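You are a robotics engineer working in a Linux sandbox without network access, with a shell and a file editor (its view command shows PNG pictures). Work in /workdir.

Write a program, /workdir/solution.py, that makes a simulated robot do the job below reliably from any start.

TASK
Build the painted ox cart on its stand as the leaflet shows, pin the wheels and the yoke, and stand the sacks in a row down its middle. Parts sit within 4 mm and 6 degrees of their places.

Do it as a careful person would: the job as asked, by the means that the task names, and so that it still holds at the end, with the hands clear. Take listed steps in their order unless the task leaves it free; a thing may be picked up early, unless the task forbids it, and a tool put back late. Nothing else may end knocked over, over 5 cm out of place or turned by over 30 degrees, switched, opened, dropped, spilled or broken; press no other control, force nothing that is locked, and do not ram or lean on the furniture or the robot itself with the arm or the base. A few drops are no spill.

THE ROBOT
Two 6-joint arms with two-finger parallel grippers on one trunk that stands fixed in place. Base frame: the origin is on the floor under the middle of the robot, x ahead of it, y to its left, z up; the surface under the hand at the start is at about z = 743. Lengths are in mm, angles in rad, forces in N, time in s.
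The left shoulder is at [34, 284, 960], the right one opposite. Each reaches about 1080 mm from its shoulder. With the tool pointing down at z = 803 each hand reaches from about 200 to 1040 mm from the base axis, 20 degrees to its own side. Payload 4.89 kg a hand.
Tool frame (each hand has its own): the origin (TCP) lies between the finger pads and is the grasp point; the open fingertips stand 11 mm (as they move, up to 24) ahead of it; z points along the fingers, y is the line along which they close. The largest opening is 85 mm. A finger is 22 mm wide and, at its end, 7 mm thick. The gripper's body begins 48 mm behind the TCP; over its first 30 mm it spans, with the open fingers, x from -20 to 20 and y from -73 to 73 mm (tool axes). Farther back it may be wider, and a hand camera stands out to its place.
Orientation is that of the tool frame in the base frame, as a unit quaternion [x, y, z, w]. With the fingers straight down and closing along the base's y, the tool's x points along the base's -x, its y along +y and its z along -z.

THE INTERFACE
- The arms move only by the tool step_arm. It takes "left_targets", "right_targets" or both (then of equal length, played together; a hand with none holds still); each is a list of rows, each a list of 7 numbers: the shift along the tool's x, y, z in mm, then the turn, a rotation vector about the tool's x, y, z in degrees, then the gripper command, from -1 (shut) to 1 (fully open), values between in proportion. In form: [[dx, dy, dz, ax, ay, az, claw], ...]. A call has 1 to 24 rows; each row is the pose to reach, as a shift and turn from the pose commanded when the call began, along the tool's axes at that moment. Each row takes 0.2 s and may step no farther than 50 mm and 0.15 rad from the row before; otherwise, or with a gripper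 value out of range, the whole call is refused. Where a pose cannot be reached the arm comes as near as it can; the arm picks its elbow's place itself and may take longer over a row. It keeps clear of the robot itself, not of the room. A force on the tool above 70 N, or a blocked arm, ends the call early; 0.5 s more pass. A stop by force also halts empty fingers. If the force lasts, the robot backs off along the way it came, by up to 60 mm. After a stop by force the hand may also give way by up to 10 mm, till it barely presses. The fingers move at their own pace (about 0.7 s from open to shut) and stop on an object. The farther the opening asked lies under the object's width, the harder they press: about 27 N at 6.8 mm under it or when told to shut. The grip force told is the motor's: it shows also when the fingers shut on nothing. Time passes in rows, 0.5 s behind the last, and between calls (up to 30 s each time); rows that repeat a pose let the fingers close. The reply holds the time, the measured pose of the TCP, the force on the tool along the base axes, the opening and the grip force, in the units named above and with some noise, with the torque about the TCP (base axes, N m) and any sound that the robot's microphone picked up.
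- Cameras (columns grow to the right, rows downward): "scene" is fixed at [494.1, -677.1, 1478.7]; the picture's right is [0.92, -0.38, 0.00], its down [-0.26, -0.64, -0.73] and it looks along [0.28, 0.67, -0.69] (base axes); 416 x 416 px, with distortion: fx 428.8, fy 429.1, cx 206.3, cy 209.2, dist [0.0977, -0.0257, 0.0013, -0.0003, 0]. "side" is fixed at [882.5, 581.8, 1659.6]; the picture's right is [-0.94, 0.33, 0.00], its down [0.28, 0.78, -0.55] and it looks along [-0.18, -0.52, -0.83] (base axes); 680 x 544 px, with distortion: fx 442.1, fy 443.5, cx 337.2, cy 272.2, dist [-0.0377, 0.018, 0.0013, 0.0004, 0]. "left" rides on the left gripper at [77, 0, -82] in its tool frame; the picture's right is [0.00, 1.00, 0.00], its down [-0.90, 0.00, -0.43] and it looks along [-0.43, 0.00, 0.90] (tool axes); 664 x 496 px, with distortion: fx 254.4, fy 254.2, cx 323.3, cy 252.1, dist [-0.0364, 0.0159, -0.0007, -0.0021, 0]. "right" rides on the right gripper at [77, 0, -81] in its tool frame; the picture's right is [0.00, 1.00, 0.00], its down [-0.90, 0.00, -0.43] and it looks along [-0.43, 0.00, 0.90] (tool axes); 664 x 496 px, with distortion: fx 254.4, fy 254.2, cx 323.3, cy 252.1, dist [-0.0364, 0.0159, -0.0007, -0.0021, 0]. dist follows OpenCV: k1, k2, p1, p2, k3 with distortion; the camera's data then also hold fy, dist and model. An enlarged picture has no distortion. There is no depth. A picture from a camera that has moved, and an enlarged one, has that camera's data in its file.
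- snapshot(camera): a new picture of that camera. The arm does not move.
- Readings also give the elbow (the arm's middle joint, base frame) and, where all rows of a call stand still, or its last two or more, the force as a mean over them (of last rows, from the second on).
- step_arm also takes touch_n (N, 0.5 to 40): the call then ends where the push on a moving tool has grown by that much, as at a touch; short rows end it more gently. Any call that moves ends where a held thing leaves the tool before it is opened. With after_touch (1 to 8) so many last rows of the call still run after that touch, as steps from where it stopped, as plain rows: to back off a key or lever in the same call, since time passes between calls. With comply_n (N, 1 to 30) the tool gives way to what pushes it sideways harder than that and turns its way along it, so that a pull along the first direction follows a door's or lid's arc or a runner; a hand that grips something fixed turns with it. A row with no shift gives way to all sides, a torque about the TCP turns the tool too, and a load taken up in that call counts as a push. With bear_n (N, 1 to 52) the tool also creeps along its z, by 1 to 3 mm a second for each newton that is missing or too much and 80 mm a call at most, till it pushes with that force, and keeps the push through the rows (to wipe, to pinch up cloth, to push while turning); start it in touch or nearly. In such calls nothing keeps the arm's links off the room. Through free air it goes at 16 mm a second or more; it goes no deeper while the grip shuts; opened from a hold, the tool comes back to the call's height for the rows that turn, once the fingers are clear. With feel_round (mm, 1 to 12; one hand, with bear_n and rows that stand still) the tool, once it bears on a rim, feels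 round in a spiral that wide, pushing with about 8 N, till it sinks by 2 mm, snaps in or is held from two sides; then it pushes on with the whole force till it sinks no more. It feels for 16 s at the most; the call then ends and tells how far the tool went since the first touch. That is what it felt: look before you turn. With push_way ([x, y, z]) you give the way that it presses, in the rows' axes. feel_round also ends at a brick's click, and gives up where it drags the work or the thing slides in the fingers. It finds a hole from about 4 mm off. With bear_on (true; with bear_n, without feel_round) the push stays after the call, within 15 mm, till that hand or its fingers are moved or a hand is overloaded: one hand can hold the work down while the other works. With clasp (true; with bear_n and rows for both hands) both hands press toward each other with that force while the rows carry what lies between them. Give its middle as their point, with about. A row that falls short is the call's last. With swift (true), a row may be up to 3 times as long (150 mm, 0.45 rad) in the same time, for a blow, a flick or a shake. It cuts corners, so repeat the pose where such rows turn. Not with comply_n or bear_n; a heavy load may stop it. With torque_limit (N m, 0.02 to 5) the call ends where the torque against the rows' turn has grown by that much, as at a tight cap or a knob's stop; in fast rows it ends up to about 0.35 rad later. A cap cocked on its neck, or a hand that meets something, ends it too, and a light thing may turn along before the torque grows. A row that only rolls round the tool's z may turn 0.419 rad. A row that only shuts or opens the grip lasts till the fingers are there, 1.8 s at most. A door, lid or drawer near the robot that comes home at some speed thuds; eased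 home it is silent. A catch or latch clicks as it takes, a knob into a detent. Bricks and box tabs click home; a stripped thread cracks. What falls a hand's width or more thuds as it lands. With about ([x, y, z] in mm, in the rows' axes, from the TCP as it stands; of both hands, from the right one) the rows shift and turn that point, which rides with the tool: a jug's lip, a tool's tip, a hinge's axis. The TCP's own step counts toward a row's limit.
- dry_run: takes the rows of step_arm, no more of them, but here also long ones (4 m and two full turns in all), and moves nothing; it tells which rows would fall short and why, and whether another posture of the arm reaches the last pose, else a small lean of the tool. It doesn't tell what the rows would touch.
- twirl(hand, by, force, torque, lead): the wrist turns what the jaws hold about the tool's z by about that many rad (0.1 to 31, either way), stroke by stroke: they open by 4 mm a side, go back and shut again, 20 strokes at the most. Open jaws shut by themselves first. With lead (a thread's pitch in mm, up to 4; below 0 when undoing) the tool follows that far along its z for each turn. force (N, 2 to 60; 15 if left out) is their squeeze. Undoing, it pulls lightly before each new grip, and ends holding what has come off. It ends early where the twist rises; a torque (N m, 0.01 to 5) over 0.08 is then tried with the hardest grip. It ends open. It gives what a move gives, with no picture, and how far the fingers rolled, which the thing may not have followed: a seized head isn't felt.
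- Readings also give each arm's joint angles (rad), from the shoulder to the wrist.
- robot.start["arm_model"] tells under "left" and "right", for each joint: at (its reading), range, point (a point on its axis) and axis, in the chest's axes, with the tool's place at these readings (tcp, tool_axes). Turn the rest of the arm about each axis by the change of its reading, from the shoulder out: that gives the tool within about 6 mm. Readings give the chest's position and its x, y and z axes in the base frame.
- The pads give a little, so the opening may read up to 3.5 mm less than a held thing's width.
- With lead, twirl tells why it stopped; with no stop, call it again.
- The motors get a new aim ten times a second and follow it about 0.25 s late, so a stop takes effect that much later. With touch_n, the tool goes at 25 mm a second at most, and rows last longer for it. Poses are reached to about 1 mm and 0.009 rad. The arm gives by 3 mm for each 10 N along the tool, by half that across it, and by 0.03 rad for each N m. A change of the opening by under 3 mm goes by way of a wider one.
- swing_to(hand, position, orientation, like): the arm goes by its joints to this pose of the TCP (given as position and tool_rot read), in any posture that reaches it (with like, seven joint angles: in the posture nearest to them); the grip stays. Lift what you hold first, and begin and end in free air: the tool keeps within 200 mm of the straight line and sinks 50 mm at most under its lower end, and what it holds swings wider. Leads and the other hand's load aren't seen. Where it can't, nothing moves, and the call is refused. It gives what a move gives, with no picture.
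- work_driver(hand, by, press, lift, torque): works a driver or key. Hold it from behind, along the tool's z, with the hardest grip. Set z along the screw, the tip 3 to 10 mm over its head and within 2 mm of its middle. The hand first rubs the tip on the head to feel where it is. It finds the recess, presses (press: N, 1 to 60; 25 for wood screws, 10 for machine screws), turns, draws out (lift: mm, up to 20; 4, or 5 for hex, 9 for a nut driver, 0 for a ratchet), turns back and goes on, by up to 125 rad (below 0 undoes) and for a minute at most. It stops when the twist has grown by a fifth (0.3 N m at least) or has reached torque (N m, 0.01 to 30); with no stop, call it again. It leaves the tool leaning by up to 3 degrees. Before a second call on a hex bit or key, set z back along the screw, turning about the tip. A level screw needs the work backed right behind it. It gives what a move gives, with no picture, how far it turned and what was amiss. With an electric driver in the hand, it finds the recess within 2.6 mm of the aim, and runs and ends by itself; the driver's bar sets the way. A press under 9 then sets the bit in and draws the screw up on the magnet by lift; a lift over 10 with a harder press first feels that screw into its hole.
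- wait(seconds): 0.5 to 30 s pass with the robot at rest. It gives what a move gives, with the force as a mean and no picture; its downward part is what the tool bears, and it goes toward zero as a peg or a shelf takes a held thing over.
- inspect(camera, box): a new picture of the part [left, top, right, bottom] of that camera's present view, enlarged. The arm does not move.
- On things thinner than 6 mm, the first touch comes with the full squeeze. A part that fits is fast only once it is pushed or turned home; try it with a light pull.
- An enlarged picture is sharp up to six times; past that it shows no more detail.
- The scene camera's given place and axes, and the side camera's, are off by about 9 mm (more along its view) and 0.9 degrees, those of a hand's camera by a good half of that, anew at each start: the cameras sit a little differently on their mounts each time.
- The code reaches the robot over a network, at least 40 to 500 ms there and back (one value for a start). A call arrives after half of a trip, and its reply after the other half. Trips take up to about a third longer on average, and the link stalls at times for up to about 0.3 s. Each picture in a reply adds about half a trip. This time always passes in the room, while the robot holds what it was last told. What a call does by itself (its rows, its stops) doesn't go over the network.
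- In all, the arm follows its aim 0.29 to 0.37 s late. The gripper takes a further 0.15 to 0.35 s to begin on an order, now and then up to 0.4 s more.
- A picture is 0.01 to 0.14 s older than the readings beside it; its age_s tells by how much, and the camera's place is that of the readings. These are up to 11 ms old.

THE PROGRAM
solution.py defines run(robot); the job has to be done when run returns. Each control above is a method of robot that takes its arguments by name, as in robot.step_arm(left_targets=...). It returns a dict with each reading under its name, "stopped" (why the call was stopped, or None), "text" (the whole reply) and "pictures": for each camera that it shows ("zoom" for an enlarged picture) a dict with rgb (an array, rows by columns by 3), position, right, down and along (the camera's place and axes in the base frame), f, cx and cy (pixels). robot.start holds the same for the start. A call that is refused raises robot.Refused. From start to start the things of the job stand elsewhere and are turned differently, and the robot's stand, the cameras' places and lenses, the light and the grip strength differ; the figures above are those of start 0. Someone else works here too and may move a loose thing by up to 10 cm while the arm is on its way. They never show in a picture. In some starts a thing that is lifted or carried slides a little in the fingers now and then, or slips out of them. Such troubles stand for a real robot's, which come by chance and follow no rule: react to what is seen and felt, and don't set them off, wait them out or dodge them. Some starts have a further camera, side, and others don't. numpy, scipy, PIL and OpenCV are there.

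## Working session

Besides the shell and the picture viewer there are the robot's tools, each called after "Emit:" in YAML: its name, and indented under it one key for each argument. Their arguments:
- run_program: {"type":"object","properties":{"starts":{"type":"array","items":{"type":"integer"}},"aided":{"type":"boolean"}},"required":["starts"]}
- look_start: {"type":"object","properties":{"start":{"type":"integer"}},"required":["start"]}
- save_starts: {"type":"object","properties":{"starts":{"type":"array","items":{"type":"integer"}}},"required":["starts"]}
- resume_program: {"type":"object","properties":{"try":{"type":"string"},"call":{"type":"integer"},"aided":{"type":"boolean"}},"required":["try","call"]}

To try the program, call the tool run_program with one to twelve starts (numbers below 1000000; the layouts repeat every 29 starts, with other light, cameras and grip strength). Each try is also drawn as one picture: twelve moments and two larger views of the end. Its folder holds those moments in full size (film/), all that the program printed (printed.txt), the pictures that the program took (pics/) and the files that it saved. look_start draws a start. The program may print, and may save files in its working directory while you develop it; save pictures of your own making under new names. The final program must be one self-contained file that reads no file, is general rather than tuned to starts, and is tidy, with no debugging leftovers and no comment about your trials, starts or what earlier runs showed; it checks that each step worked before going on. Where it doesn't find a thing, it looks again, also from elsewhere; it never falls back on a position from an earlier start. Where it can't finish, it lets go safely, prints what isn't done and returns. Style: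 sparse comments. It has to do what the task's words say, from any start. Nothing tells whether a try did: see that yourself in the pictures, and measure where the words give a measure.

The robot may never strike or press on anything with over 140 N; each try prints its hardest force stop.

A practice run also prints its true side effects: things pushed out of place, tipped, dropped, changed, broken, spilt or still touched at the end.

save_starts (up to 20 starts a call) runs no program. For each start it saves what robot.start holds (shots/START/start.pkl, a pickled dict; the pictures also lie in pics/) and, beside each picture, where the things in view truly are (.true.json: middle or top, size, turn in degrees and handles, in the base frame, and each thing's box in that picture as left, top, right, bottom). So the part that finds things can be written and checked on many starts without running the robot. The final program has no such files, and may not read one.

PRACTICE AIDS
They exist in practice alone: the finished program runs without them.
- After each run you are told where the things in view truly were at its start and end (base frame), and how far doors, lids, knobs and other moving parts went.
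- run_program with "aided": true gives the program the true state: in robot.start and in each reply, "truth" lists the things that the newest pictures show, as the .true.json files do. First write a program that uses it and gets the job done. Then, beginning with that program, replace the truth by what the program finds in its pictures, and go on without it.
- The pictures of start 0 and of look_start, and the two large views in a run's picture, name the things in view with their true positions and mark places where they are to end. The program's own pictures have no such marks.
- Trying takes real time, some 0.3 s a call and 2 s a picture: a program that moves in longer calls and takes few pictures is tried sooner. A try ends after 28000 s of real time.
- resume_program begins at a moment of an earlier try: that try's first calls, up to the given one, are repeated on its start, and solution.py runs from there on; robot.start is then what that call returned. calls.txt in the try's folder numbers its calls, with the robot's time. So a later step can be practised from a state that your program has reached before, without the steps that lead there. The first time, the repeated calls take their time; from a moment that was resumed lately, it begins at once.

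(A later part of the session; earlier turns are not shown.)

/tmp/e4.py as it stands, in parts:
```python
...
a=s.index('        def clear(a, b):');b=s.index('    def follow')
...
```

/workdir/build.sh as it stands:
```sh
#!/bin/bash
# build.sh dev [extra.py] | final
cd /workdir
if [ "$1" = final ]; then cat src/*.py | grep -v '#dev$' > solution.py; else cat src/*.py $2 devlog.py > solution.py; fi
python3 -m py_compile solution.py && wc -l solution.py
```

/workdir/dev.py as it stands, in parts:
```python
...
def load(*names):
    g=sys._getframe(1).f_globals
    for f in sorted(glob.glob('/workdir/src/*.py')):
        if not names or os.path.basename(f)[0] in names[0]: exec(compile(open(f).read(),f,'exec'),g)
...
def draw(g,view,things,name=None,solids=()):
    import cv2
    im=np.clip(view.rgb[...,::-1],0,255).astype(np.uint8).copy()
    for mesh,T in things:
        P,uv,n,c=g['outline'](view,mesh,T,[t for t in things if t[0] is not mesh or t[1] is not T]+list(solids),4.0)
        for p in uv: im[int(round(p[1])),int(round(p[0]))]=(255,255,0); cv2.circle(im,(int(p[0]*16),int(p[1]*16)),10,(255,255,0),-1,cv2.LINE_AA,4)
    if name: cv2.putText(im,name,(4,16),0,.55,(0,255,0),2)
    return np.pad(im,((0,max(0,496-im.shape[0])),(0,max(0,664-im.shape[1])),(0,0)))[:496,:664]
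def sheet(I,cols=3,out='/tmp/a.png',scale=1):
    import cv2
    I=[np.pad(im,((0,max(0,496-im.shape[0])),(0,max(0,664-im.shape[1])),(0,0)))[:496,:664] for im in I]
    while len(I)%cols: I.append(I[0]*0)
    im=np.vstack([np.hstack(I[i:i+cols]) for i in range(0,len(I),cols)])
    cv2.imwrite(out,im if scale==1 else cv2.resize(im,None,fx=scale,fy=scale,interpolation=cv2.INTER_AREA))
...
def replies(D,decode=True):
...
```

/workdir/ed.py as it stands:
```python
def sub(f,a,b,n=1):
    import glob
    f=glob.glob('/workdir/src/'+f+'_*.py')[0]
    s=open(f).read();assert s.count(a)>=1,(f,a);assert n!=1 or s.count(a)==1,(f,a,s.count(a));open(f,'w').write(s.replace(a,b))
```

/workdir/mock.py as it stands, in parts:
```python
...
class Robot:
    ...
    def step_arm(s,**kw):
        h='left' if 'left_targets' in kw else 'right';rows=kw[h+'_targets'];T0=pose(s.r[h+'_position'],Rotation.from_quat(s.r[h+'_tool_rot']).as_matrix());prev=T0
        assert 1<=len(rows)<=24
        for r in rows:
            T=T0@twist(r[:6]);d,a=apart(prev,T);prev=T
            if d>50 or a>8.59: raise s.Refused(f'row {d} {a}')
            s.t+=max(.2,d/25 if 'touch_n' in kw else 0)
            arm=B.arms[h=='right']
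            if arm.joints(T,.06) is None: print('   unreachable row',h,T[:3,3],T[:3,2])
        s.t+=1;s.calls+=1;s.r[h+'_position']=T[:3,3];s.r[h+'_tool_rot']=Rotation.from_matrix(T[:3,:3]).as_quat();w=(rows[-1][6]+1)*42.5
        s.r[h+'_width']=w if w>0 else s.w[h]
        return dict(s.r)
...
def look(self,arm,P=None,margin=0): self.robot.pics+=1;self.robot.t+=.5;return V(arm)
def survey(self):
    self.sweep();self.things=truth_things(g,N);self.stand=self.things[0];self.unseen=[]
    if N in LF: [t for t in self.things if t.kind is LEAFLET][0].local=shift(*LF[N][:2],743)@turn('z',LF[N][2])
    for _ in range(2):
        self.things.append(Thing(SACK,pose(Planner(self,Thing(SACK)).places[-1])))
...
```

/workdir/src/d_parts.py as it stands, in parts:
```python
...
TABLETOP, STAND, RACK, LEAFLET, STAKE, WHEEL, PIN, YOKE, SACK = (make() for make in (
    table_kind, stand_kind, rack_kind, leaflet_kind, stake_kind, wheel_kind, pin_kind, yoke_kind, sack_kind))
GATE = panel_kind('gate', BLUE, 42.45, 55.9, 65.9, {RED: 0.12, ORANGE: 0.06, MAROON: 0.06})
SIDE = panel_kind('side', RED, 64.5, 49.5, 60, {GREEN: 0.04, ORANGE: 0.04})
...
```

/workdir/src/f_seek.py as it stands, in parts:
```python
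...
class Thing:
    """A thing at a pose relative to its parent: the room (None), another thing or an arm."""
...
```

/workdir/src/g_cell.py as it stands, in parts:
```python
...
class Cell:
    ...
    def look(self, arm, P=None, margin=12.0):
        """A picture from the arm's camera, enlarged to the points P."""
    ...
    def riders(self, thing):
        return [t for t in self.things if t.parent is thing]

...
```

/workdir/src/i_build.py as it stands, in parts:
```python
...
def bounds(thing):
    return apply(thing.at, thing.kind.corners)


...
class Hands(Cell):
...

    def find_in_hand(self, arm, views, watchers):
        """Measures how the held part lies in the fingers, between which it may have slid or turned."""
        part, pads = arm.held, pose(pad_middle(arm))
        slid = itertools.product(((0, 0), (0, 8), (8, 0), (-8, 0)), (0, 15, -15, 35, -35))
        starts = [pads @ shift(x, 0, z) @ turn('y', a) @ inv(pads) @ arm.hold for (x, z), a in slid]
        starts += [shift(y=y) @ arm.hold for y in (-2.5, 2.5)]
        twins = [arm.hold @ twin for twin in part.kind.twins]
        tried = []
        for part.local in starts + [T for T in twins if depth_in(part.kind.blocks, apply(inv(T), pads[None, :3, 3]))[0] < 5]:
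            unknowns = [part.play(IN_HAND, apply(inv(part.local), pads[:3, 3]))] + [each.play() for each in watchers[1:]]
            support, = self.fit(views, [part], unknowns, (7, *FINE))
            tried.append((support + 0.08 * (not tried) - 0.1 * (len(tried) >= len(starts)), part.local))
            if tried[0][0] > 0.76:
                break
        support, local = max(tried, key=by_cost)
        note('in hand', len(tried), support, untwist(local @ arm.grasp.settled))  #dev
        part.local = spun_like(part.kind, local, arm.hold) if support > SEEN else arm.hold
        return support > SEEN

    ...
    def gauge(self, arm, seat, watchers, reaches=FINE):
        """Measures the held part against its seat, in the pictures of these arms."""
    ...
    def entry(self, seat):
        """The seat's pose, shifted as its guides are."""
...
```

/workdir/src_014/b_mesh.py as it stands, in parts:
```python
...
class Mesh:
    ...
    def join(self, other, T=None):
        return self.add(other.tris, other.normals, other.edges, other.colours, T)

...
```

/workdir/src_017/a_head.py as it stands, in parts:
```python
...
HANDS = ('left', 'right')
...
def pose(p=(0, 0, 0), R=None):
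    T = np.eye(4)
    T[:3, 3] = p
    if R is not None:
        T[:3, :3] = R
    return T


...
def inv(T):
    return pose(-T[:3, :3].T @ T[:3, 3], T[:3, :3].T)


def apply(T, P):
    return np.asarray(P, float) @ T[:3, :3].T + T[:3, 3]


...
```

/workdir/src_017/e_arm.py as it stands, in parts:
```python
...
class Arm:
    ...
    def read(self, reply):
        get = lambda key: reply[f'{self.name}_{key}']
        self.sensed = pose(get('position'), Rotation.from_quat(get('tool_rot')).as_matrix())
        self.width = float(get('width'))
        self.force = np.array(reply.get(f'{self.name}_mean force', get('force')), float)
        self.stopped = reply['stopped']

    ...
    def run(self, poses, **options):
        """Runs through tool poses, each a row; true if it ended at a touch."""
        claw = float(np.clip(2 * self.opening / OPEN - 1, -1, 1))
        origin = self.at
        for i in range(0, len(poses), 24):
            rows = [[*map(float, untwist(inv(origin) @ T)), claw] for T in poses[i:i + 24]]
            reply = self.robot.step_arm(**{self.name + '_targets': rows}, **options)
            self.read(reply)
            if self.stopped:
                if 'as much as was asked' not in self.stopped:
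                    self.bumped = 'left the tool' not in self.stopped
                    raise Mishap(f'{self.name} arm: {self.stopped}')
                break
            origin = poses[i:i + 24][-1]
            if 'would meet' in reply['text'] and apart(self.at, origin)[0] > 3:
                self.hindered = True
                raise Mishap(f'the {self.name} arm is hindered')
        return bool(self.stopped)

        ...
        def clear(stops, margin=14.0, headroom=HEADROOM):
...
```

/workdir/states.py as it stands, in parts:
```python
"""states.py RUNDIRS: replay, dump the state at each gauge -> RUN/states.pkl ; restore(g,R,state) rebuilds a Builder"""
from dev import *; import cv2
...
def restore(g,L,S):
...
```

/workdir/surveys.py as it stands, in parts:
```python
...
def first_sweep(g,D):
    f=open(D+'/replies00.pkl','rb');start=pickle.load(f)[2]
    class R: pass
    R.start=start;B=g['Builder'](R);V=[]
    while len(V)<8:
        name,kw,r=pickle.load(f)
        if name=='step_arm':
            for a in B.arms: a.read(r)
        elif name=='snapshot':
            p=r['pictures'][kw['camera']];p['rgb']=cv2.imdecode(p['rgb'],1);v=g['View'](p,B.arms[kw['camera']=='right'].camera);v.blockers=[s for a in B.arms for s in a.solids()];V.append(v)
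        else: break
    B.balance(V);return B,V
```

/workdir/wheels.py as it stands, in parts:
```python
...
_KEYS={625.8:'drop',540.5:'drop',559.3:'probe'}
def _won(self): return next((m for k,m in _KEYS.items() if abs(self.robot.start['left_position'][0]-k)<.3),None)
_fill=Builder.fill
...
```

```bash
cd /workdir; cat mockp.py; cat rp.py; cat dev.py | head -80; cat devlog.py
```

```text
"""mockp.py seed n [kinds]: one seat at a time, the part slips somewhere on the carry and lands by phys.py"""
from mock import *
import mock,phys,io,contextlib
G=mock.g;phys.setup(G);H={};LOG=[]
def note(*a):
    if a[0]=='==': LOG.append(f"take:{a[2][0]}{'D' if a[4] else 'd' if not isinstance(a[-1],np.ndarray) else 'RESCUE'+(str(a[-1].round()) if a[-1].any() else '')}")
    if a[0]=='onward': LOG.append('hand' if a[5] is not None else 'letgo' if a[4] is None else 'put')
    if a[0]=='drag': LOG.append(f'DRAG{np.linalg.norm(a[1]):.0f}')
    if VERB: print('   ',*[np.round(x,1) if isinstance(x,(float,np.ndarray)) else x for x in a])
G['note']=note
def land(B,kind,T,v=(0,0,0)):
    T=phys.drop(kind,T,B.blocks(),v,H['rng'].normal(size=3)*.5,zeta=H['rng'].uniform(.25,.6));p=Thing(kind,kind.squared(T))
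    LOG.append(f'[{p.centre.round()} z{T[:3,2].round(1)}]'.replace('. ',' ').replace('  ',' '));H.setdefault('lie',p.at);return p if p.centre[2]>740 else None
def look_for(self,kind,centre):
    if 'fell' not in H: self.in_vain+=5;return None
    self.views_round(centre,180);p=land(self,kind,*H.pop('fell'))
    if p: self.views_of(bounds(p),2,35)
    return p
def look_closely(self,guess):
    self.views_of(bounds(guess),2,35);return land(self,guess.kind,moved(guess.at,.5*UP)) if H.get('dropped') else guess
Builder.look_for=look_for;Builder.look_closely=look_closely;Builder.examine=mock._ex
_follow=Arm.follow
def fo(self,stops):
    if not(self.held and H['due']): return _follow(self,stops)
    H['due']=False;H['dropped']=True
    qs=[stops[0]]+[q for a,b in zip(stops,stops[1:]) for q in self.between(a,b,24,6.5)];k=int(H['rng'].uniform(0,1)*(len(qs)-1))+1
    poses=[self.tool(q) for q in qs[:k+1]];self.run(poses[1:]);H['fell']=(self.held.at,(poses[-1]-poses[-2])[:3,3]*5);self.robot.w[self.name]=0;self.run([self.at])
    raise Mishap('dropped')
Arm.follow=fo
def case(seed,names):
    rng=np.random.default_rng(seed);N=mock.N=int(rng.integers(29));R=Robot(N);B=Builder(R);B.things=truth_things(G,N);B.stand=B.things[0];B.unseen=[]
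    lf=[t for t in B.things if t.kind is LEAFLET][0];lf.local=shift(*LF[N][:2],743)@turn('z',LF[N][2]) if N in LF else shift(1010,0,743)
    for _ in range(2): B.things.append(Thing(SACK,pose(Planner(B,Thing(SACK)).places[-1])))
    for name,kind,places in leaflet_steps(): B.steps+=[(name,s) for s in sorted((Thing(kind,T,B.stand) for T in places),key=lambda s:-s.centre[0])]
    B.seats=[s for _,s in B.steps];ks=[k for k,s in enumerate(B.seats) if not names or s.kind.name in names];k=ks[rng.integers(len(ks))]
    for s in B.seats[:k]:
        p=min(B.loose(s.kind),key=lambda p:np.linalg.norm(p.centre-s.centre));p.local,p.parent=s.local,B.stand
    H.clear();H.update(rng=rng,due=True);LOG.clear();R.w.update(left=0,right=0)
    for a in B.arms: B.park(a)
    t0=time.time();R.t=0;out=io.StringIO()
    with contextlib.redirect_stdout(sys.stdout if VERB else out): ok=B.fill(B.seats[k])
    errs=[l[14:-1] for l in out.getvalue().splitlines() if 'dropped' not in l]
    return ok,f"{seed} L{N} {B.steps[k][0]} {'ok' if ok else 'FAIL'} {R.t:.0f}s cpu{time.time()-t0:.0f} "+' '.join(LOG[1:14])+(' !'+str(dict(collections.Counter(errs))) if errs else ''),B
if __name__=='__main__':
    for seed in range(int(sys.argv[1]),int(sys.argv[1])+int(sys.argv[2])):
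        print(case(seed,sys.argv[3:])[1],flush=True)
"""rp.py RUN calls... : replay a run with its own solution.py; pickle the last fit made at each given call number -> /tmp/fits.pkl, draw -> /tmp/a.png"""
from dev import *; import cv2,copy
def replay(D,want,src=None,stop=None):
    code=open(src or D+'/solution.py').read();code=code[:code.index('import pickle as _pk')];g={'__name__':'sol'};exec(compile(code,'sol','exec'),g)
    R=Replay(D,stop or max(want)+1);out={};g['note']=lambda *a:None;g['print']=lambda *a:None;f0=g['Cell'].fit
    def fit(self,views,things,unknowns,reaches=g['FINE']):
        before=[t.at for t in things];r=f0(self,views,things,unknowns,reaches)
        if R.n in want:
            out[R.n]=dict(views=[dict(rgb=v.rgb,f=v.f,centre=v.centre,size=v.size,pose=v.pose,white=v.camera.white,blockers=[(m.__dict__,T) for m,T in v.blockers],arm=[a.name for a in self.arms if a.camera is v.camera][0]) for v in views],
              things=[(t.kind.name,t.at) for t in things],before=before,others=[(t.kind.name,t.at) for t in self.things if t not in things],support=r,arms={a.name:a.at for a in self.arms})
        return r
    g['Cell'].fit=fit
    try: g['run'](R)
    except Replay.End as e: print(e,R.n)
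    return out
def restore(g,rec):
    K={k.name:k for k in g.values() if isinstance(k,g['Kind'])};V=[]
    for d in rec['views']:
        v=g['View'].__new__(g['View']);v.rgb,v.f,v.centre,v.size,v.given=d['rgb'],d['f'],d['centre'],d['size'],d['pose'];v.camera=g['Camera']();v.camera.white=d['white'];v.maps={};v.blockers=[];v.arm=d['arm']
        for m,T in d['blockers']:
            M=g['Mesh']();M.__dict__.update(m);v.blockers.append((M,T))
        V.append(v)
    return V,[g['Thing'](K[n],T) for n,T in rec['things']],[g['Thing'](K[n],T) for n,T in rec['others']]
def show(g,V,things,others,name=''):
    return [draw(g,v,[(t.kind.mesh,t.at) for t in things],f'{name} {v.arm}',[(t.kind.mesh,t.at) for t in others]) for v in V]
if __name__=='__main__':
    D=sys.argv[1];want=list(map(int,sys.argv[2:]));out=replay(D,want);pickle.dump(out,open(os.environ.get('O','/tmp/a')+'.pkl','wb'));load();I=[]
    for n in out: I+=show(globals(),*restore(globals(),out[n]),str(n));print(n,np.round(out[n]['support'],2))
    sheet(I,2 if len(I) in(2,4) else 3,out=os.environ.get('O','/tmp/a')+'.png',scale=1 if len(I)<5 else .8)
import pickle,glob,json,sys,os,time
import numpy as np
np.set_printoptions(precision=2,suppress=True,linewidth=200)
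def load(*names):
    g=sys._getframe(1).f_globals
    for f in sorted(glob.glob('/workdir/src/*.py')):
        if not names or os.path.basename(f)[0] in names[0]: exec(compile(open(f).read(),f,'exec'),g)
class Cam:
    def __init__(s): s.error=np.eye(4); s.offset=np.eye(4); s.white=np.float32([1.04,1.02,.94])
def loadviews(D,g,cams=None):
    from PIL import Image
    cams=cams or {h:Cam() for h in('left','right')};V={}
    for d in pickle.load(open(D+'/log.pkl','rb')):
        d['rgb']=np.array(Image.open(D+'/'+d['name']+'.png')); V[d['name']]=g['View'](d,cams[d['cam']]); V[d['name']].read=d['read']
    return V,cams
def draw(g,view,things,name=None,solids=()):
    import cv2
    im=np.clip(view.rgb[...,::-1],0,255).astype(np.uint8).copy()
    for mesh,T in things:
        P,uv,n,c=g['outline'](view,mesh,T,[t for t in things if t[0] is not mesh or t[1] is not T]+list(solids),4.0)
        for p in uv: im[int(round(p[1])),int(round(p[0]))]=(255,255,0); cv2.circle(im,(int(p[0]*16),int(p[1]*16)),10,(255,255,0),-1,cv2.LINE_AA,4)
    if name: cv2.putText(im,name,(4,16),0,.55,(0,255,0),2)
    return np.pad(im,((0,max(0,496-im.shape[0])),(0,max(0,664-im.shape[1])),(0,0)))[:496,:664]
def sheet(I,cols=3,out='/tmp/a.png',scale=1):
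    import cv2
    I=[np.pad(im,((0,max(0,496-im.shape[0])),(0,max(0,664-im.shape[1])),(0,0)))[:496,:664] for im in I]
    while len(I)%cols: I.append(I[0]*0)
    im=np.vstack([np.hstack(I[i:i+cols]) for i in range(0,len(I),cols)])
    cv2.imwrite(out,im if scale==1 else cv2.resize(im,None,fx=scale,fy=scale,interpolation=cv2.INTER_AREA))
def shapefit(g,views,build,p0,free,reaches,cams=(),intr=False,say=True):
    """build(p)->list of (mesh,T); free: names"""
    p=dict(p0); from scipy.optimize import least_squares
    for reach in reaches:
        th=build(p);obs=[]
        for v in views:
            for k,(m,T) in enumerate(th):
                P,uv,n,c=g['outline'](v,m,T,th[:k]+th[k+1:],5.0)
                if not len(P): continue
                a,b=m.edges[:,0],m.edges[:,1];d=b-a
                t=np.clip(((P[:,None]-a)*d).sum(2)/np.maximum((d*d).sum(1),1e-9),0,1)
                i=np.linalg.norm(a+t[...,None]*d-P[:,None],axis=2).argmin(1);t=t[np.arange(len(P)),i]
                sc=v.f/np.median(np.linalg.norm(g['apply'](T,P)-v.pose[:3,3],axis=1));r=float(np.clip(reach*sc,1.3,60))
                o,w=g['find_edges'](v,uv,n,c,r);obs.append((v,k,i,t[:,None],n,(uv*n).sum(1)+o,np.sqrt(w),r))
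        E0=[c.error.copy() for c in cams];n0=len(free)
        def res(x,raw=False):
            q=dict(p);q.update({f:p[f]+x[j] for j,f in enumerate(free)});th=build(q)
            for j,c in enumerate(cams): c.error=E0[j]@g['twist'](x[n0+6*j:n0+6*j+6])
            out=[]
            for v,k,i,t,n,goal,w,r in obs:
                m,T=th[k];P=m.edges[i,0]*(1-t)+m.edges[i,1]*t
                e=(v.project(g['apply'](T,P))*n).sum(1)-goal
                out.append(e[w>.4] if raw else e*w/r)
            return out if raw else np.concatenate(out+[x*.05])
        s=least_squares(res,np.zeros(n0+6*len(cams)),loss='cauchy',f_scale=.3,diff_step=None,max_nfev=12)
        e=res(s.x,True);p.update({f:p[f]+s.x[j] for j,f in enumerate(free)})
    if say:
        print('median |res| px',np.median(np.abs(np.concatenate(e))).round(2),[float(np.median(np.abs(k)).round(2)) for k in e if len(k)][:40])
        print({f:round(float(p[f]),2) for f in free},[g['untwist'](c.error) for c in cams])
    return p
def replies(D,decode=True):
    import cv2
    out=[]
    for name in sorted(glob.glob(D+'/replies*.pkl')):
        f=open(name,'rb')
        while True:
            try: n,kw,r=pickle.load(f)
            except EOFError: break
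            if decode:
                for p in r['pictures'].values(): p['rgb']=cv2.imdecode(p['rgb'],1)
            out.append((n,kw,r))
    return out
class Replay:
    class Refused(Exception): pass
    class End(BaseException): pass
    def __init__(s,D,stop=10**9): s.log=replies(D);s.start=s.log[0][2];s.n=0;s.stop=stop
    def __getattr__(s,name):
        def call(**kw):
            s.n+=1
            if s.n>=min(len(s.log),s.stop): raise Replay.End('end of log')
            if s.log[s.n][0]!=name: raise Replay.End(f'call {s.n}: {name} but log has {s.log[s.n][0]}')
import pickle as _pk,time as _time
_T0=_time.time()
_LOG=[None]
def _fmt(x):
    if isinstance(x,(float,np.floating)): return f'{x:.2f}'.rstrip('0').rstrip('.') if abs(x)<30 else f'{x:.0f}'
    if isinstance(x,(list,tuple,np.ndarray)): return '['+' '.join(map(_fmt,x))+']'
    return str(x)
def note(*a):
    L=_LOG[0];line=f'{L.n} {L.t:.0f}s '+' '.join(map(_fmt,a))
    if L.notes: L.notes.write(line+'\n');L.notes.flush()
    else: print(line)
class _Log:
    def __init__(s,robot):
        s.r=robot;s.Refused=robot.Refused;s.start=robot.start;s.k=0;s.truth={};s.f=open('replies00.pkl','wb');s.notes=open('notes.txt','w');s.put('start',{},robot.start);s.n=0;s.t=0
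    def put(s,name,kw,r):
        r=dict(r);r['pictures']={k:{a:(cv2.imencode('.png',b)[1] if a=='rgb' else b) for a,b in p.items()} for k,p in (r.get('pictures') or {}).items()}
        _pk.dump((name,kw,r),s.f);s.f.flush()
        if s.f.tell()>20e6: s.f.close();s.k+=1;s.f=open(f'replies{s.k:02d}.pkl','wb')
    def __getattr__(s,name):
        def call(**kw):
            if s.t>2300: note('TIME CAP');print('TIME CAP');raise SystemExit
            r=getattr(s.r,name)(**kw);s.n+=1;s.t=r.get('time',s.t);s.put(name,kw,r)
            if r.get('pictures') and r.get('truth'):
                new=r['truth']['things'] if isinstance(r['truth'],dict) else r['truth'];s.truth={k:t for k,t in s.truth.items() if k[0]>s.n-16};s.truth.update({(s.n,i):t for i,t in enumerate(new)})
            if r.get('stopped') and 'as much as was asked' not in r['stopped']: note('STOP',r['stopped'])
            return r
        return call
_run=run
def run(robot):
    _LOG[0]=_Log(robot)
    try: _run(_LOG[0])
    except SystemExit: pass
    note('END real',int(_time.time()-_T0),'cpu',int(_time.process_time()))
_search=Cell.search
_NAMES={'stake':'stake','gate':'gate','side':'cart side','wheel':'wheel','pin':'pin','yoke':'yoke','sack':'sack'}
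def _s(self,kind,views,low,high,count=1,least=.55,guess=None):
    L=_LOG[0];r=_search(self,kind,views,low,high,count,least,guess)
    if L.notes and L.n>60:
        tr=[t for t in L.truth.values() if _NAMES[kind.name] in t['name']]
        D=dict(kind=kind.name,low=low,high=high,count=count,least=least,guess=guess and guess.at,found=[t.at for t in r],truth=tr,seats=[(s.kind.name,s.local) for s in self.seats],
          things=[(t.kind.name,t.at,t.parent in self.arms) for t in self.things],
          views=[dict(rgb=cv2.imencode('.png',v.rgb.astype(np.uint8))[1],f=v.f,centre=v.centre,size=v.size,pose=v.pose,white=v.camera.white,blockers=[(m.__dict__,T) for m,T in v.blockers],arm=[a.name for a in self.arms if a.camera is v.camera][0]) for v in views])
        _pk.dump(D,open(f'search_{L.n:04d}.pkl','wb'))
        for t in r[:1]:
            if tr:
                c=apply(t.at,kind.mesh.middle);b=min(tr,key=lambda u:np.linalg.norm(u['centre']-c));note('  truth',b['centre'],b['yaw'],b['tilt'],'off',c-b['centre'],'tilt',angle(t.at[:3,2],UP))
    return r
Cell.search=_s
```

```bash
cd /workdir; python3 - <<'E'
s=open('mock.py').read()
s=s.replace("    for _ in range(2):\n        self.things.append(Thing(SACK","    table(self)\n    for _ in range(2):\n        self.things.append(Thing(SACK")
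s=s.replace("def survey(self):","def table(B):\n    B.leaflet=[t for t in B.things if t.kind is LEAFLET][0];B.low[:2]=530,-630;B.high[1]=630\ndef survey(self):")
open('mock.py','w').write(s)
s=open('mockp.py').read()
s=s.replace("    for _ in range(2): B.things.append(Thing(SACK","    table(B)\n    for _ in range(2): B.things.append(Thing(SACK")
open('mockp.py','w').write(s)
E
grep -n "gauge\|insert\|mishap\|==\|push\|confirm" runs/017_start26/notes.txt | awk -F: '{print $2 $3}' | awk '$1>=290 && $1<=400' | cut -c1-220
```

```text
294 628s gauge 2 [0.83 0.84] in hand [-1.15 -0.49 0.69 0.08 0.16 -0.09] holder [0.69 -0.09 -0.13]
297 631s gauge 2 [0.81 0.83] in hand [-0.8 -0.3 -0.17 0.07 0.19 -0.09] holder [0.39 0.31 -0.01]
302 640s insert 0 off [-0.98 0.05 0.34 0.01 0.1 0.11] short 0.6 False then [-0.2 0.18 -0.01 -0.02 0.02 0.04] [-0.5 -3.5 -1.4]
306 644s confirm [0.78 0.9] [0.73 0.11 0.56 0.05 -0.12 0]
306 644s == pin left 6.6 True [727 538 749] -> [852 211 842] z [-0.63 0.33 -0.71] 6 6
319 678s gauge 2 [0.76 0.66] in hand [-1.19 -0.24 2.16 0.18 -0.61 -0.18] holder [-0.29 1.46 0.02]
322 680s gauge 2 [0.8 0.74] in hand [-0.99 0.32 0.57 0.31 -0.09 -0.31] holder [0.72 1.08 0.23]
327 687s insert 0 off [-0.3 -0.33 0.16 -0.07 -0.24 -0.07] short 25.17 True then [-0.5 -0.34 0.09 -0.07 -0.24 -0.07] [0.3 0 1]
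330 688s gauge 2 [0.81 0.75] in hand [-1.41 -0.02 0.16 0.28 -0.33 -0.28] holder [-0.15 0.01 0.06]
335 694s insert 1 off [0.21 -0.34 0.98 -0.07 -0.46 -0.12] short 25.41 True then [0.5 0.02 0.23 -0.06 -0.6 -0.12] [-0.5 0.3 0.5]
338 698s insert 2 off [-0.14 -0.2 -0.02 -0.07 -0.46 -0.12] short 25.41 True then [-0.8 0.06 0.23 -0.06 -0.6 -0.12] [0.1 -0.1 1.1]
344 705s insert 3 off [-0.15 0.16 -0.02 -0.07 -0.46 -0.12] short 25.31 True then [0.61 -0.28 0.23 -0.06 -0.6 -0.12] [0.4 0.9 -0.1]
350 712s insert 4 off [-0.15 -0.88 -0.12 -0.07 -0.46 -0.12] short 25.01 True then [-1.19 -1.28 0.29 -0.03 -0.78 -0.19] [0.4 0.8 0.6]
353 713s gauge 2 [0.79 0.75] in hand [-0.88 -0.02 0.01 0.33 -0.19 -0.33] holder [0.2 0.3 0.06]
358 719s insert 5 off [0.05 -0.21 -0.53 0.18 0.12 -0.24] short 25.51 True then [-0.79 -0.01 -0.04 0.18 0.12 -0.24] [0.5 0 0.3]
364 726s insert 6 off [-0.44 -0.15 -0.23 0.18 0.12 -0.24] short 25.51 True then [-0.69 -0.01 -0.04 0.18 0.12 -0.24] [0.5 0.1 0.4]
370 733s insert 7 off [-0.23 0.41 -0.13 0.18 0.12 -0.24] short 25.51 True then [0.31 -0.16 -0.04 0.18 0.12 -0.24] [-0.1 0.2 1.2]
376 740s insert 8 off [0.71 -0.65 0.77 0.18 0.12 -0.24] short 25.51 True then [-0.59 -0.1 -0.04 0.18 0.12 -0.24] [0.1 0.3 1.1]
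379 743s mishap
384 749s gauge 2 [0.77 0.81] in hand [-0.33 0 -0.41 0.13 -0.27 -0.13] holder [-0.81 -3.01 -0.37]
387 752s gauge 2 [0.76 0.8] in hand [-0.27 0.27 0 0.22 -0.72 -0.22] holder [0.09 -0.18 -0.08]
392 759s insert 0 off [-0.18 -0.29 0.35 -0.04 0.07 0.14] short 5.18 False then [-0.29 0.1 -0.03 -0.04 0.07 0.14] [-0.3 -0.3 -0.8]
396 763s confirm [0.84 0.81] [-0.46 0.43 0.11 0.21 -3.78 0]
396 763s == pin right 20.36 False [630 177 748] -> [842 19.21 843] z [0.18 -0.29 -0.94] 6 24
```

```bash
cd /workdir; grep -n "gauge\|insert\|mishap\|==\|push\|confirm" runs/017_start28/notes.txt | awk -F: '{print $2 $3}' | awk '$1>=325 && $1<=480' | cut -c1-220; cat /tmp/states.txt
```

```text
328 885s insert 0 off [-0.52 0.37 -0.7 -0.03 -0.11 -0.1] short 0.86 False then [-0.11 0.76 0.02 -0.1 -0.15 -0.06] [-2 4.3 -1.5]
332 890s confirm [0.73 0.54] [0.87 0.21 0.43 0.13 -0.04 0]
332 890s == pin right 6.34 True [598 130 749] -> [797 -132 842] z [0.32 0.64 -0.7] 6 5
345 933s gauge 2 [0.77 0.47] in hand [1.98 1.5 -0.39 0.09 0.64 0.09] holder [-0.31 -0.13 0.05]
349 939s gauge 2 [0.74 0.65] in hand [2.23 1.53 -0.67 0.05 0.62 0.05] holder [1.01 0 -0.03]
352 943s gauge 2 [0.82 0.69] in hand [2.69 1.16 -0.91 0.05 0.31 0.05] holder [1.19 0.16 -0]
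357 952s insert 0 off [-0.15 -0.16 -0.55 0.23 0.02 0.43] short 26.03 True then [-0.07 0.02 0.05 0.13 0.13 0.39] [0.8 1 1.2]
360 954s gauge 2 [0.81 0.68] in hand [2.06 1.36 -1.01 0.15 0.63 0.15] holder [0.31 0.02 -0.09]
365 963s insert 1 off [0.5 0.53 -0.04 0.08 0.31 0.04] short 25.44 True then [0.43 0.36 0.15 0.03 0.41 0.14] [-0.2 -0.2 1.8]
371 972s insert 2 off [-0.33 0.19 0.05 0.08 0.31 0.04] short 25.34 True then [-0.45 0.89 0.15 0.03 0.41 0.14] [0.5 0.4 1.9]
377 981s insert 3 off [0.29 0.51 -0.05 0.08 0.31 0.04] short 25.64 True then [-0.75 0.9 0.15 0.03 0.41 0.14] [0.7 -0.5 1.1]
383 991s insert 4 off [-0.51 -0.17 0.15 0.08 0.31 0.04] short 25.74 True then [0.46 1.06 0.15 0.03 0.41 0.14] [1 0.2 0.7]
386 992s gauge 2 [0.83 0.64] in hand [2.52 1.03 -1.03 0.02 0.6 0.02] holder [0.58 0.04 0.03]
391 1001s insert 5 off [0.47 0.54 0.71 0.24 0.27 0] short 25.91 True then [1.16 0.75 0.14 0.2 0.37 0.11] [0 0.2 0.2]
397 1010s insert 6 off [-0.13 -0.18 0.41 0.24 0.27 0] short 26.01 True then [0.01 -0.81 0.14 0.2 0.37 0.11] [0 0.2 1.2]
403 1020s insert 7 off [-0.41 0.1 -0.09 0.24 0.27 0] short 25.4 True then [-1.2 1.71 0.13 0.31 0.34 -0.03] [1.6 0.4 1.4]
409 1029s insert 8 off [-0.03 0.32 0.91 0.24 0.27 0] short 26.01 True then [0.56 0.67 0.14 0.2 0.37 0.11] [0.3 0.4 0.9]
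412 1034s mishap
417 1043s gauge 2 [0.72 0.51] in hand [2.09 1.35 -0.65 0.04 0.78 0.04] holder [-1.09 -0.02 0.08]
420 1047s gauge 2 [0.83 0.66] in hand [2.63 1.2 -0.92 0.02 0.4 0.02] holder [0.38 0.05 -0.01]
425 1056s insert 0 off [-0.1 -0.09 0.22 -0.36 -0.14 -0.08] short 25.88 True then [-0.2 0.01 -0.06 -0.36 -0.14 -0.08] [0.5 0.4 0.4]
428 1057s gauge 2 [0.82 0.61] in hand [2.92 1.22 -1.47 0.02 0.46 0.02] holder [0.97 0.02 -0.05]
433 1067s insert 1 off [0.27 0.57 -0.12 0.06 0.19 -0.01] short 26.51 True then [0.26 0.31 0.06 0.24 0.15 0] [0.8 0.9 1.1]
439 1076s insert 2 off [0.22 0.17 0.07 0.24 0.15 0] short 26.21 True then [-0.15 -0.08 0.06 0.24 0.15 0] [-0.8 -0.5 1.3]
442 1081s insert 3 off [0.12 -0.26 -0.02 0.21 0.18 -0.07] short 26.21 True then [0.47 0.82 0.07 0.21 0.18 -0.07] [-0.2 0.8 2.5]
445 1086s insert 4 off [-0.08 -0.28 0.08 0.21 0.18 -0.07] short 26.61 True then [0.73 -0.49 0.07 0.21 0.18 -0.07] [-0.6 -0.5 0.5]
448 1087s gauge 2 [0.81 0.68] in hand [2.74 1.24 -1.04 0.11 0.69 0.11] holder [-0.68 0.06 0]
453 1098s insert 5 off [0.12 -0 -0.39 0.15 0.37 -0.01] short 9.37 False then [0.17 -1.3 0.14 -0 0.37 0.05] [-3 -0.2 0.5]
457 1102s confirm [0.63 0.56] [-0.23 -0.45 -0.07 0.52 -2.12 0]
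457 1102s == pin right 22.19 False [935 -102 749] -> [792 60 842] z [0.01 0.71 -0.71] 6 78
467 1138s mishap
480 1177s == pin right 20.81 False [929 -128 750] -> [792 60 842] z [0.02 0.57 -0.82] 6 29
runs/017_start26 sacks 546 34 137
```

```bash
cd /workdir; cat > gt.py <<'E'
"""gt.py RUN n...: rerun gauge from states, draw"""
from dev import *; import states,cv2
load();g=globals();NOTES=[]
def note(*a): NOTES.append(a)
def run_state(L,S,keep=None):
    B,arm,seat,W=states.restore(g,L,S);V=[];l0=B.look
    B.look=lambda *a:(V.append(l0(*a)),V[-1])[1]
    NOTES.clear()
    try: B.gauge(arm,seat,W,S['reaches']);ok=True
    except Mishap as m: ok=str(m)
    return B,arm,seat,V,ok
if __name__=='__main__':
    D=sys.argv[1];L=replies(D,False);SS=pickle.load(open(D+'/states.pkl','rb'));I=[]
    for S in SS:
        if S['n']+len(S['watchers']) in map(int,sys.argv[2:]):
            B,arm,seat,V,ok=run_state(L,S);print(S['n'],ok,NOTES[-1])
            I+=[draw(g,v,[(t.kind.mesh,t.at) for t in (arm.held,B.stand)],str(S['n']),[(t.kind.mesh,t.at) for t in B.riders(B.stand)]) for v in V]
    sheet(I,2)
E
./py gt.py runs/017_start26 322 387
```

```text
320 True ('gauge', 2, [np.float64(0.8026669242165305), np.float64(0.7369333675929478)], 'in hand', array([-0.99,  0.32,  0.57,  0.31, -0.09, -0.31]), 'holder', array([0.72, 1.08, 0.23]))
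385 True ('gauge', 2, [np.float64(0.7574954448930369), np.float64(0.7991855505741003)], 'in hand', array([-0.27,  0.27,  0.  ,  0.22, -0.72, -0.22]), 'holder', array([ 0.09, -0.18, -0.08]))
```

View /tmp/a.png

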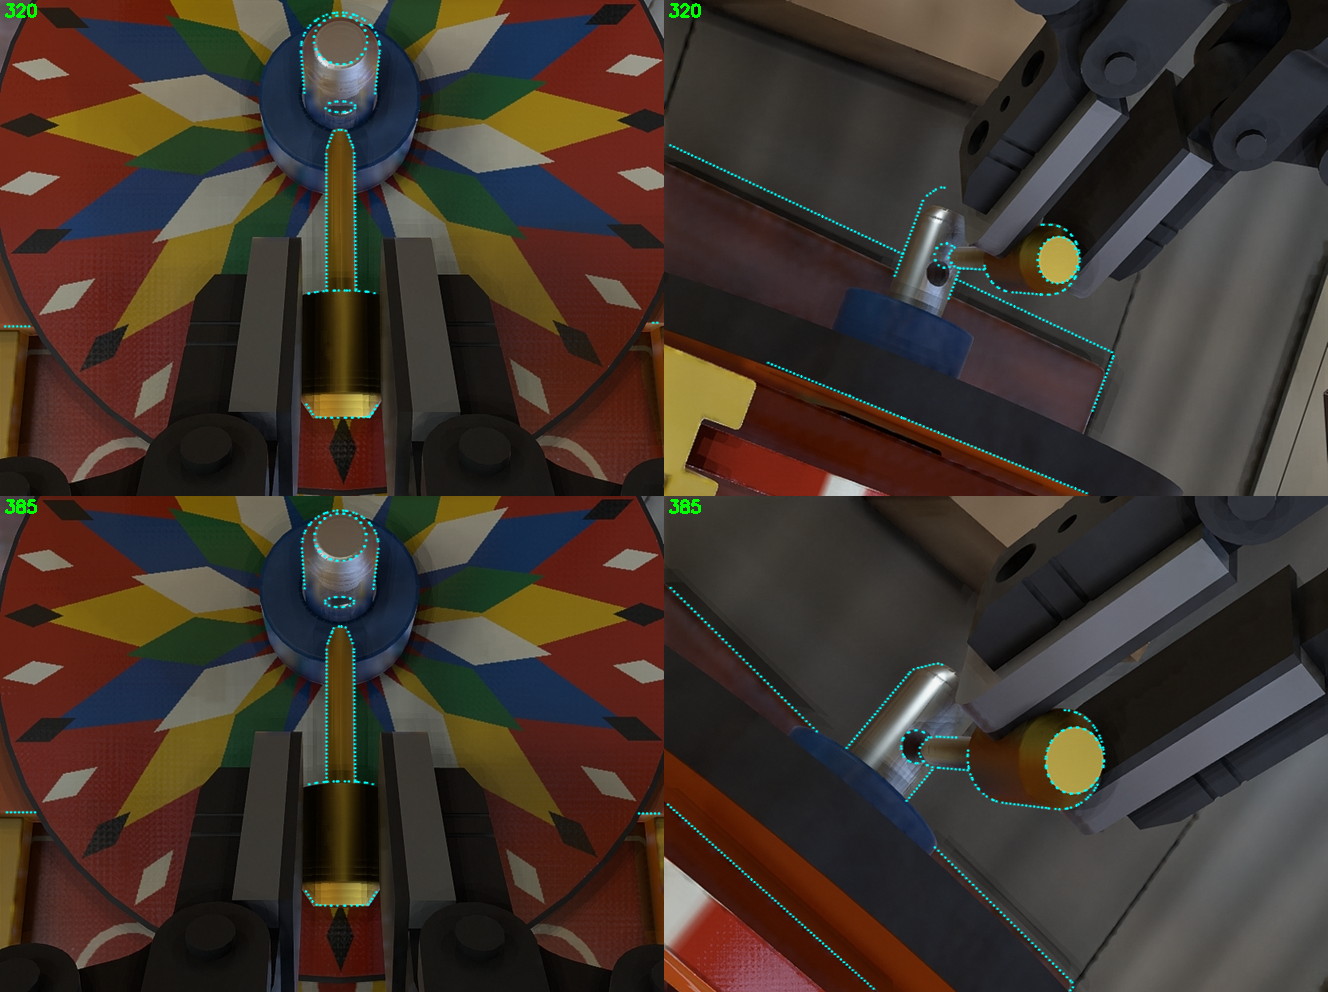

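```bash
cd /workdir; while [ ! -f runs/017_start28/states.pkl ]; do sleep 5; done; sleep 2; ./py gt.py runs/017_start28 352 448; cat /tmp/states.txt
```

```text
350 True ('gauge', 2, [np.float64(0.8228878858612805), np.float64(0.6892062417821947)], 'in hand', array([ 2.69,  1.16, -0.91,  0.05,  0.31,  0.05]), 'holder', array([ 1.19,  0.16, -0.  ]))
446 True ('gauge', 2, [np.float64(0.8126646638647911), np.float64(0.6843140193394253)], 'in hand', array([ 2.74,  1.24, -1.04,  0.11,  0.69,  0.11]), 'holder', array([-0.68,  0.06,  0.  ]))
runs/017_start26 sacks 546 34 137
runs/017_start28 sacks 597 40 163
```

View /tmp/a.png

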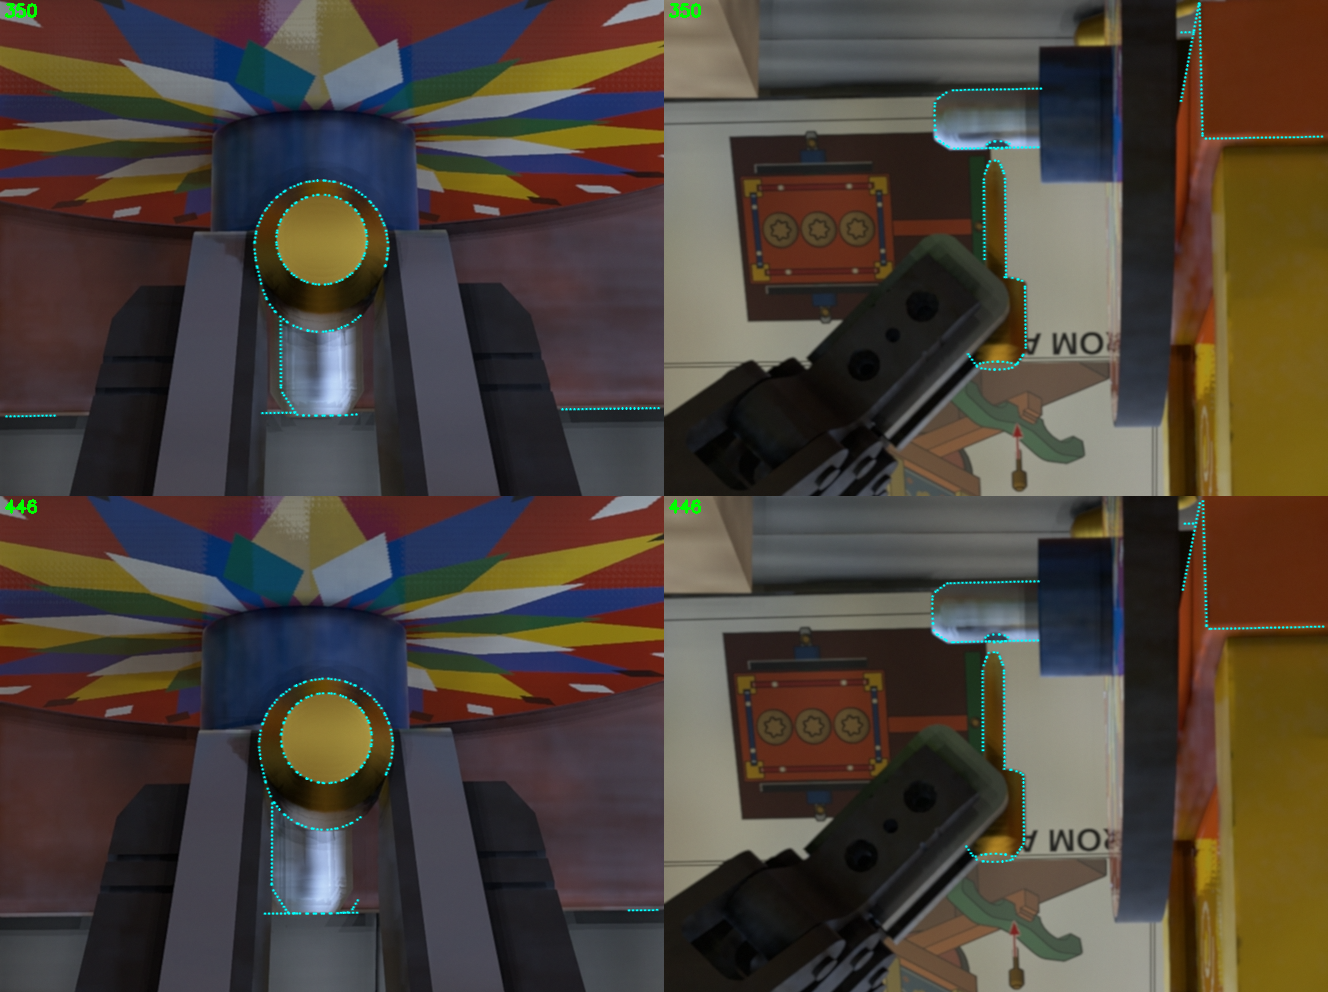

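```bash
cd /workdir; cat > ge.py <<'E'
"""ge.py KINDS RUNS...: gauge error against the pose in which the part really went in"""
from gt import *
import gt
G=gt.g
def errors(D,kinds):
    L=replies(D,False);SS=pickle.load(open(D+'/states.pkl','rb'));out=[]
    ok=[int(l.split()[0]) for l in open(D+'/notes.txt') if ' confirm ' in l]
    for S in SS:
        if S['seats'][S['seat']][0] not in kinds: continue
        h=HANDS[S['arm']];k=next((k for k in range(S['n']+1,len(L)) if L[k][1].get(h+'_targets',[[-1]])[-1][-1]>-.99 and L[k][0]=='step_arm' and h+'_targets' in L[k][1]),None)
        if k is None or not any(0<c-k<6 for c in ok): continue
        r=next(L[j][2] for j in range(k-1,0,-1) if L[j][0]=='step_arm' and h+'_targets' in L[j][1])
        t0=time.time();B,arm,seat,V,good=run_state(L,S);sup=[n for n in NOTES if n[0]=='gauge'][-1][2]
        T=arm.camera.offset@pose(r[h+'_position'],Rotation.from_quat(r[h+'_tool_rot']).as_matrix())@arm.held.local
        e=apply(inv(B.entry(seat)),apply(T,arm.held.kind.feet.mean(0)))[:2]-arm.held.kind.feet.mean(0)[:2]
        out.append((S['n'],S['seat'],len(V),e,sup,good,time.time()-t0))
    return out
if __name__=='__main__':
    A=[]
    for D in sys.argv[2:]:
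        E=errors(D,sys.argv[1].split(','));A+=E
        print(D[-2:],' '.join(f"{n}/{s}:{e[0]:.1f},{e[1]:.1f}({min(sup):.2f}){'' if good is True else '!'}" for n,s,v,e,sup,good,t in E),flush=True)
    e=np.array([np.hypot(*a[3]) for a in A]);print('n',len(e),'median',np.median(e).round(2),'>1:',(e>1).sum(),'>1.5:',(e>1.5).sum(),'cpu',np.mean([a[-1] for a in A]).round(2))
E
./py ge.py pin runs/017_start26 runs/017_start28; cat /tmp/states.txt
```

```text
26 317/10:0.2,-2.7(0.66) 320/10:0.0,-2.8(0.74) 328/10:0.0,-2.9(0.75) 351/10:-0.1,-2.7(0.75) 382/10:0.3,1.2(0.77) 385/10:0.1,0.3(0.76) 450/11:0.1,0.4(0.78) 453/11:-0.0,-0.3(0.78) 521/13:-0.0,0.7(0.74) 524/13:-0.3,0.6(0.64)
28 343/10:1.6,0.2(0.47) 347/10:0.5,0.2(0.65) 350/10:-1.1,0.1(0.69) 358/10:-1.1,-0.3(0.68) 384/10:-2.0,-0.1(0.64) 415/10:-0.5,0.1(0.51) 418/10:-1.2,-0.0(0.66) 426/10:-2.1,-0.2(0.61) 446/10:-1.3,-0.0(0.68) 511/11:-0.5,-0.7(0.71) 514/11:-0.1,-0.6(0.75) 571/13:-0.6,0.8(0.75) 575/13:0.6,0.1(0.70) 578/13:0.4,0.3(0.66)
n 24 median 1.04 >1: 12 >1.5: 7 cpu 0.16
runs/017_start26 sacks 546 34 137
runs/017_start28 sacks 597 40 163
```

```bash
cd /workdir; cp -r src src_018pre; python3 - <<'E'
from ed import sub
sub('i','''        """The parts that hide the cart's bed round this seat, and so have to tell where the cart is."""
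        return [t for t in self.riders(seat.parent) if seat.kind is SACK and t.kind in (STAKE, GATE, SIDE)]''',
'''        """The parts that hide the cart round this seat, and so have to tell where it is."""
        kinds = {SACK: (STAKE, GATE, SIDE), PIN: (WHEEL,)}.get(seat.kind, ())
        return [t for t in self.riders(seat.parent) if t.kind in kinds and np.linalg.norm(t.centre - seat.centre) < 140]''')
sub('i',"views = [self.look(each, P, 55 if walls else 14) for each in watchers]","views = [self.look(each, P, 55 if part.kind is SACK else 14) for each in watchers]")
sub('i',"views = [self.look(each, bounds(part), 55 if walls else 22) for each in watchers]","views = [self.look(each, bounds(part), 55 if part.kind is SACK else 22) for each in watchers]")
E
./py ge.py pin runs/017_start26 runs/017_start28; cat /tmp/states.txt
```

```text
26 317/10:-0.1,1.1(0.71) 320/10:0.0,1.0(0.69) 328/10:0.1,-0.2(0.63) 351/10:-0.2,1.0(0.71) 382/10:0.3,1.1(0.66) 385/10:0.1,0.4(0.67) 450/11:0.2,0.3(0.76) 453/11:-0.0,-0.4(0.77) 521/13:-0.0,0.7(0.74) 524/13:-0.3,0.6(0.64)
28 343/10:0.5,0.4(0.59) 347/10:0.4,0.4(0.59) 350/10:-0.0,0.4(0.47) 358/10:0.2,-0.1(0.49) 384/10:-0.1,0.1(0.44) 415/10:0.3,0.3(0.54) 418/10:0.0,0.3(0.47) 426/10:0.3,0.1(0.49) 446/10:0.1,0.2(0.48) 511/11:-0.4,-0.5(0.69) 514/11:-0.2,-0.7(0.74) 571/13:-0.6,0.8(0.75) 575/13:0.6,0.1(0.70) 578/13:0.4,0.3(0.66)
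n 24 median 0.53 >1: 3 >1.5: 0 cpu 0.26
runs/017_start26 sacks 546 34 137
runs/017_start28 sacks 597 40 163
```

```bash
cd /workdir; ./py gt.py runs/017_start26 322; timeout 400 ./py mock.py 12 21 27 2>&1 | cut -c1-200
```

```text
320 True ('gauge', 2, [np.float64(0.8327148074195498), np.float64(0.6888109094956342), np.float64(0.8754210161739553)], 'in hand', array([ 0.05,  0.3 , -0.44,  0.31, -0.43, -0.31]), 'holder', array([ 0.48, -1.99,  0.17]))
12 The cart is built, pinned and loaded.
   robot 949s calls 288 pics 137 picks 17 cpu 32s
21 The cart is built, pinned and loaded.
   robot 976s calls 293 pics 137 picks 17 cpu 36s
27     onward left 1 13.0 [717. 470. 749.] None
The cart is built, pinned and loaded.
   robot 1025s calls 315 pics 140 picks 18 cpu 47s
```

View /tmp/a.png

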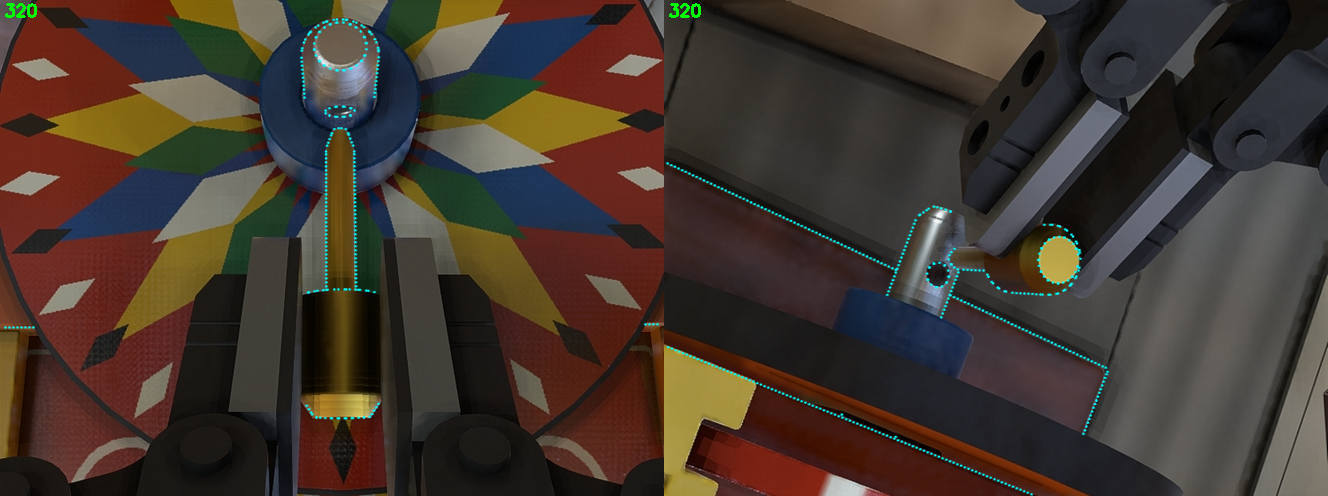

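```bash
cd /workdir; ./build.sh dev; rm -rf src_018pre; cp -r src src_018; (nohup ./py mockp.py 500 70 > /tmp/mp500.txt 2>&1 &)
```

```text
2686 solution.py
```

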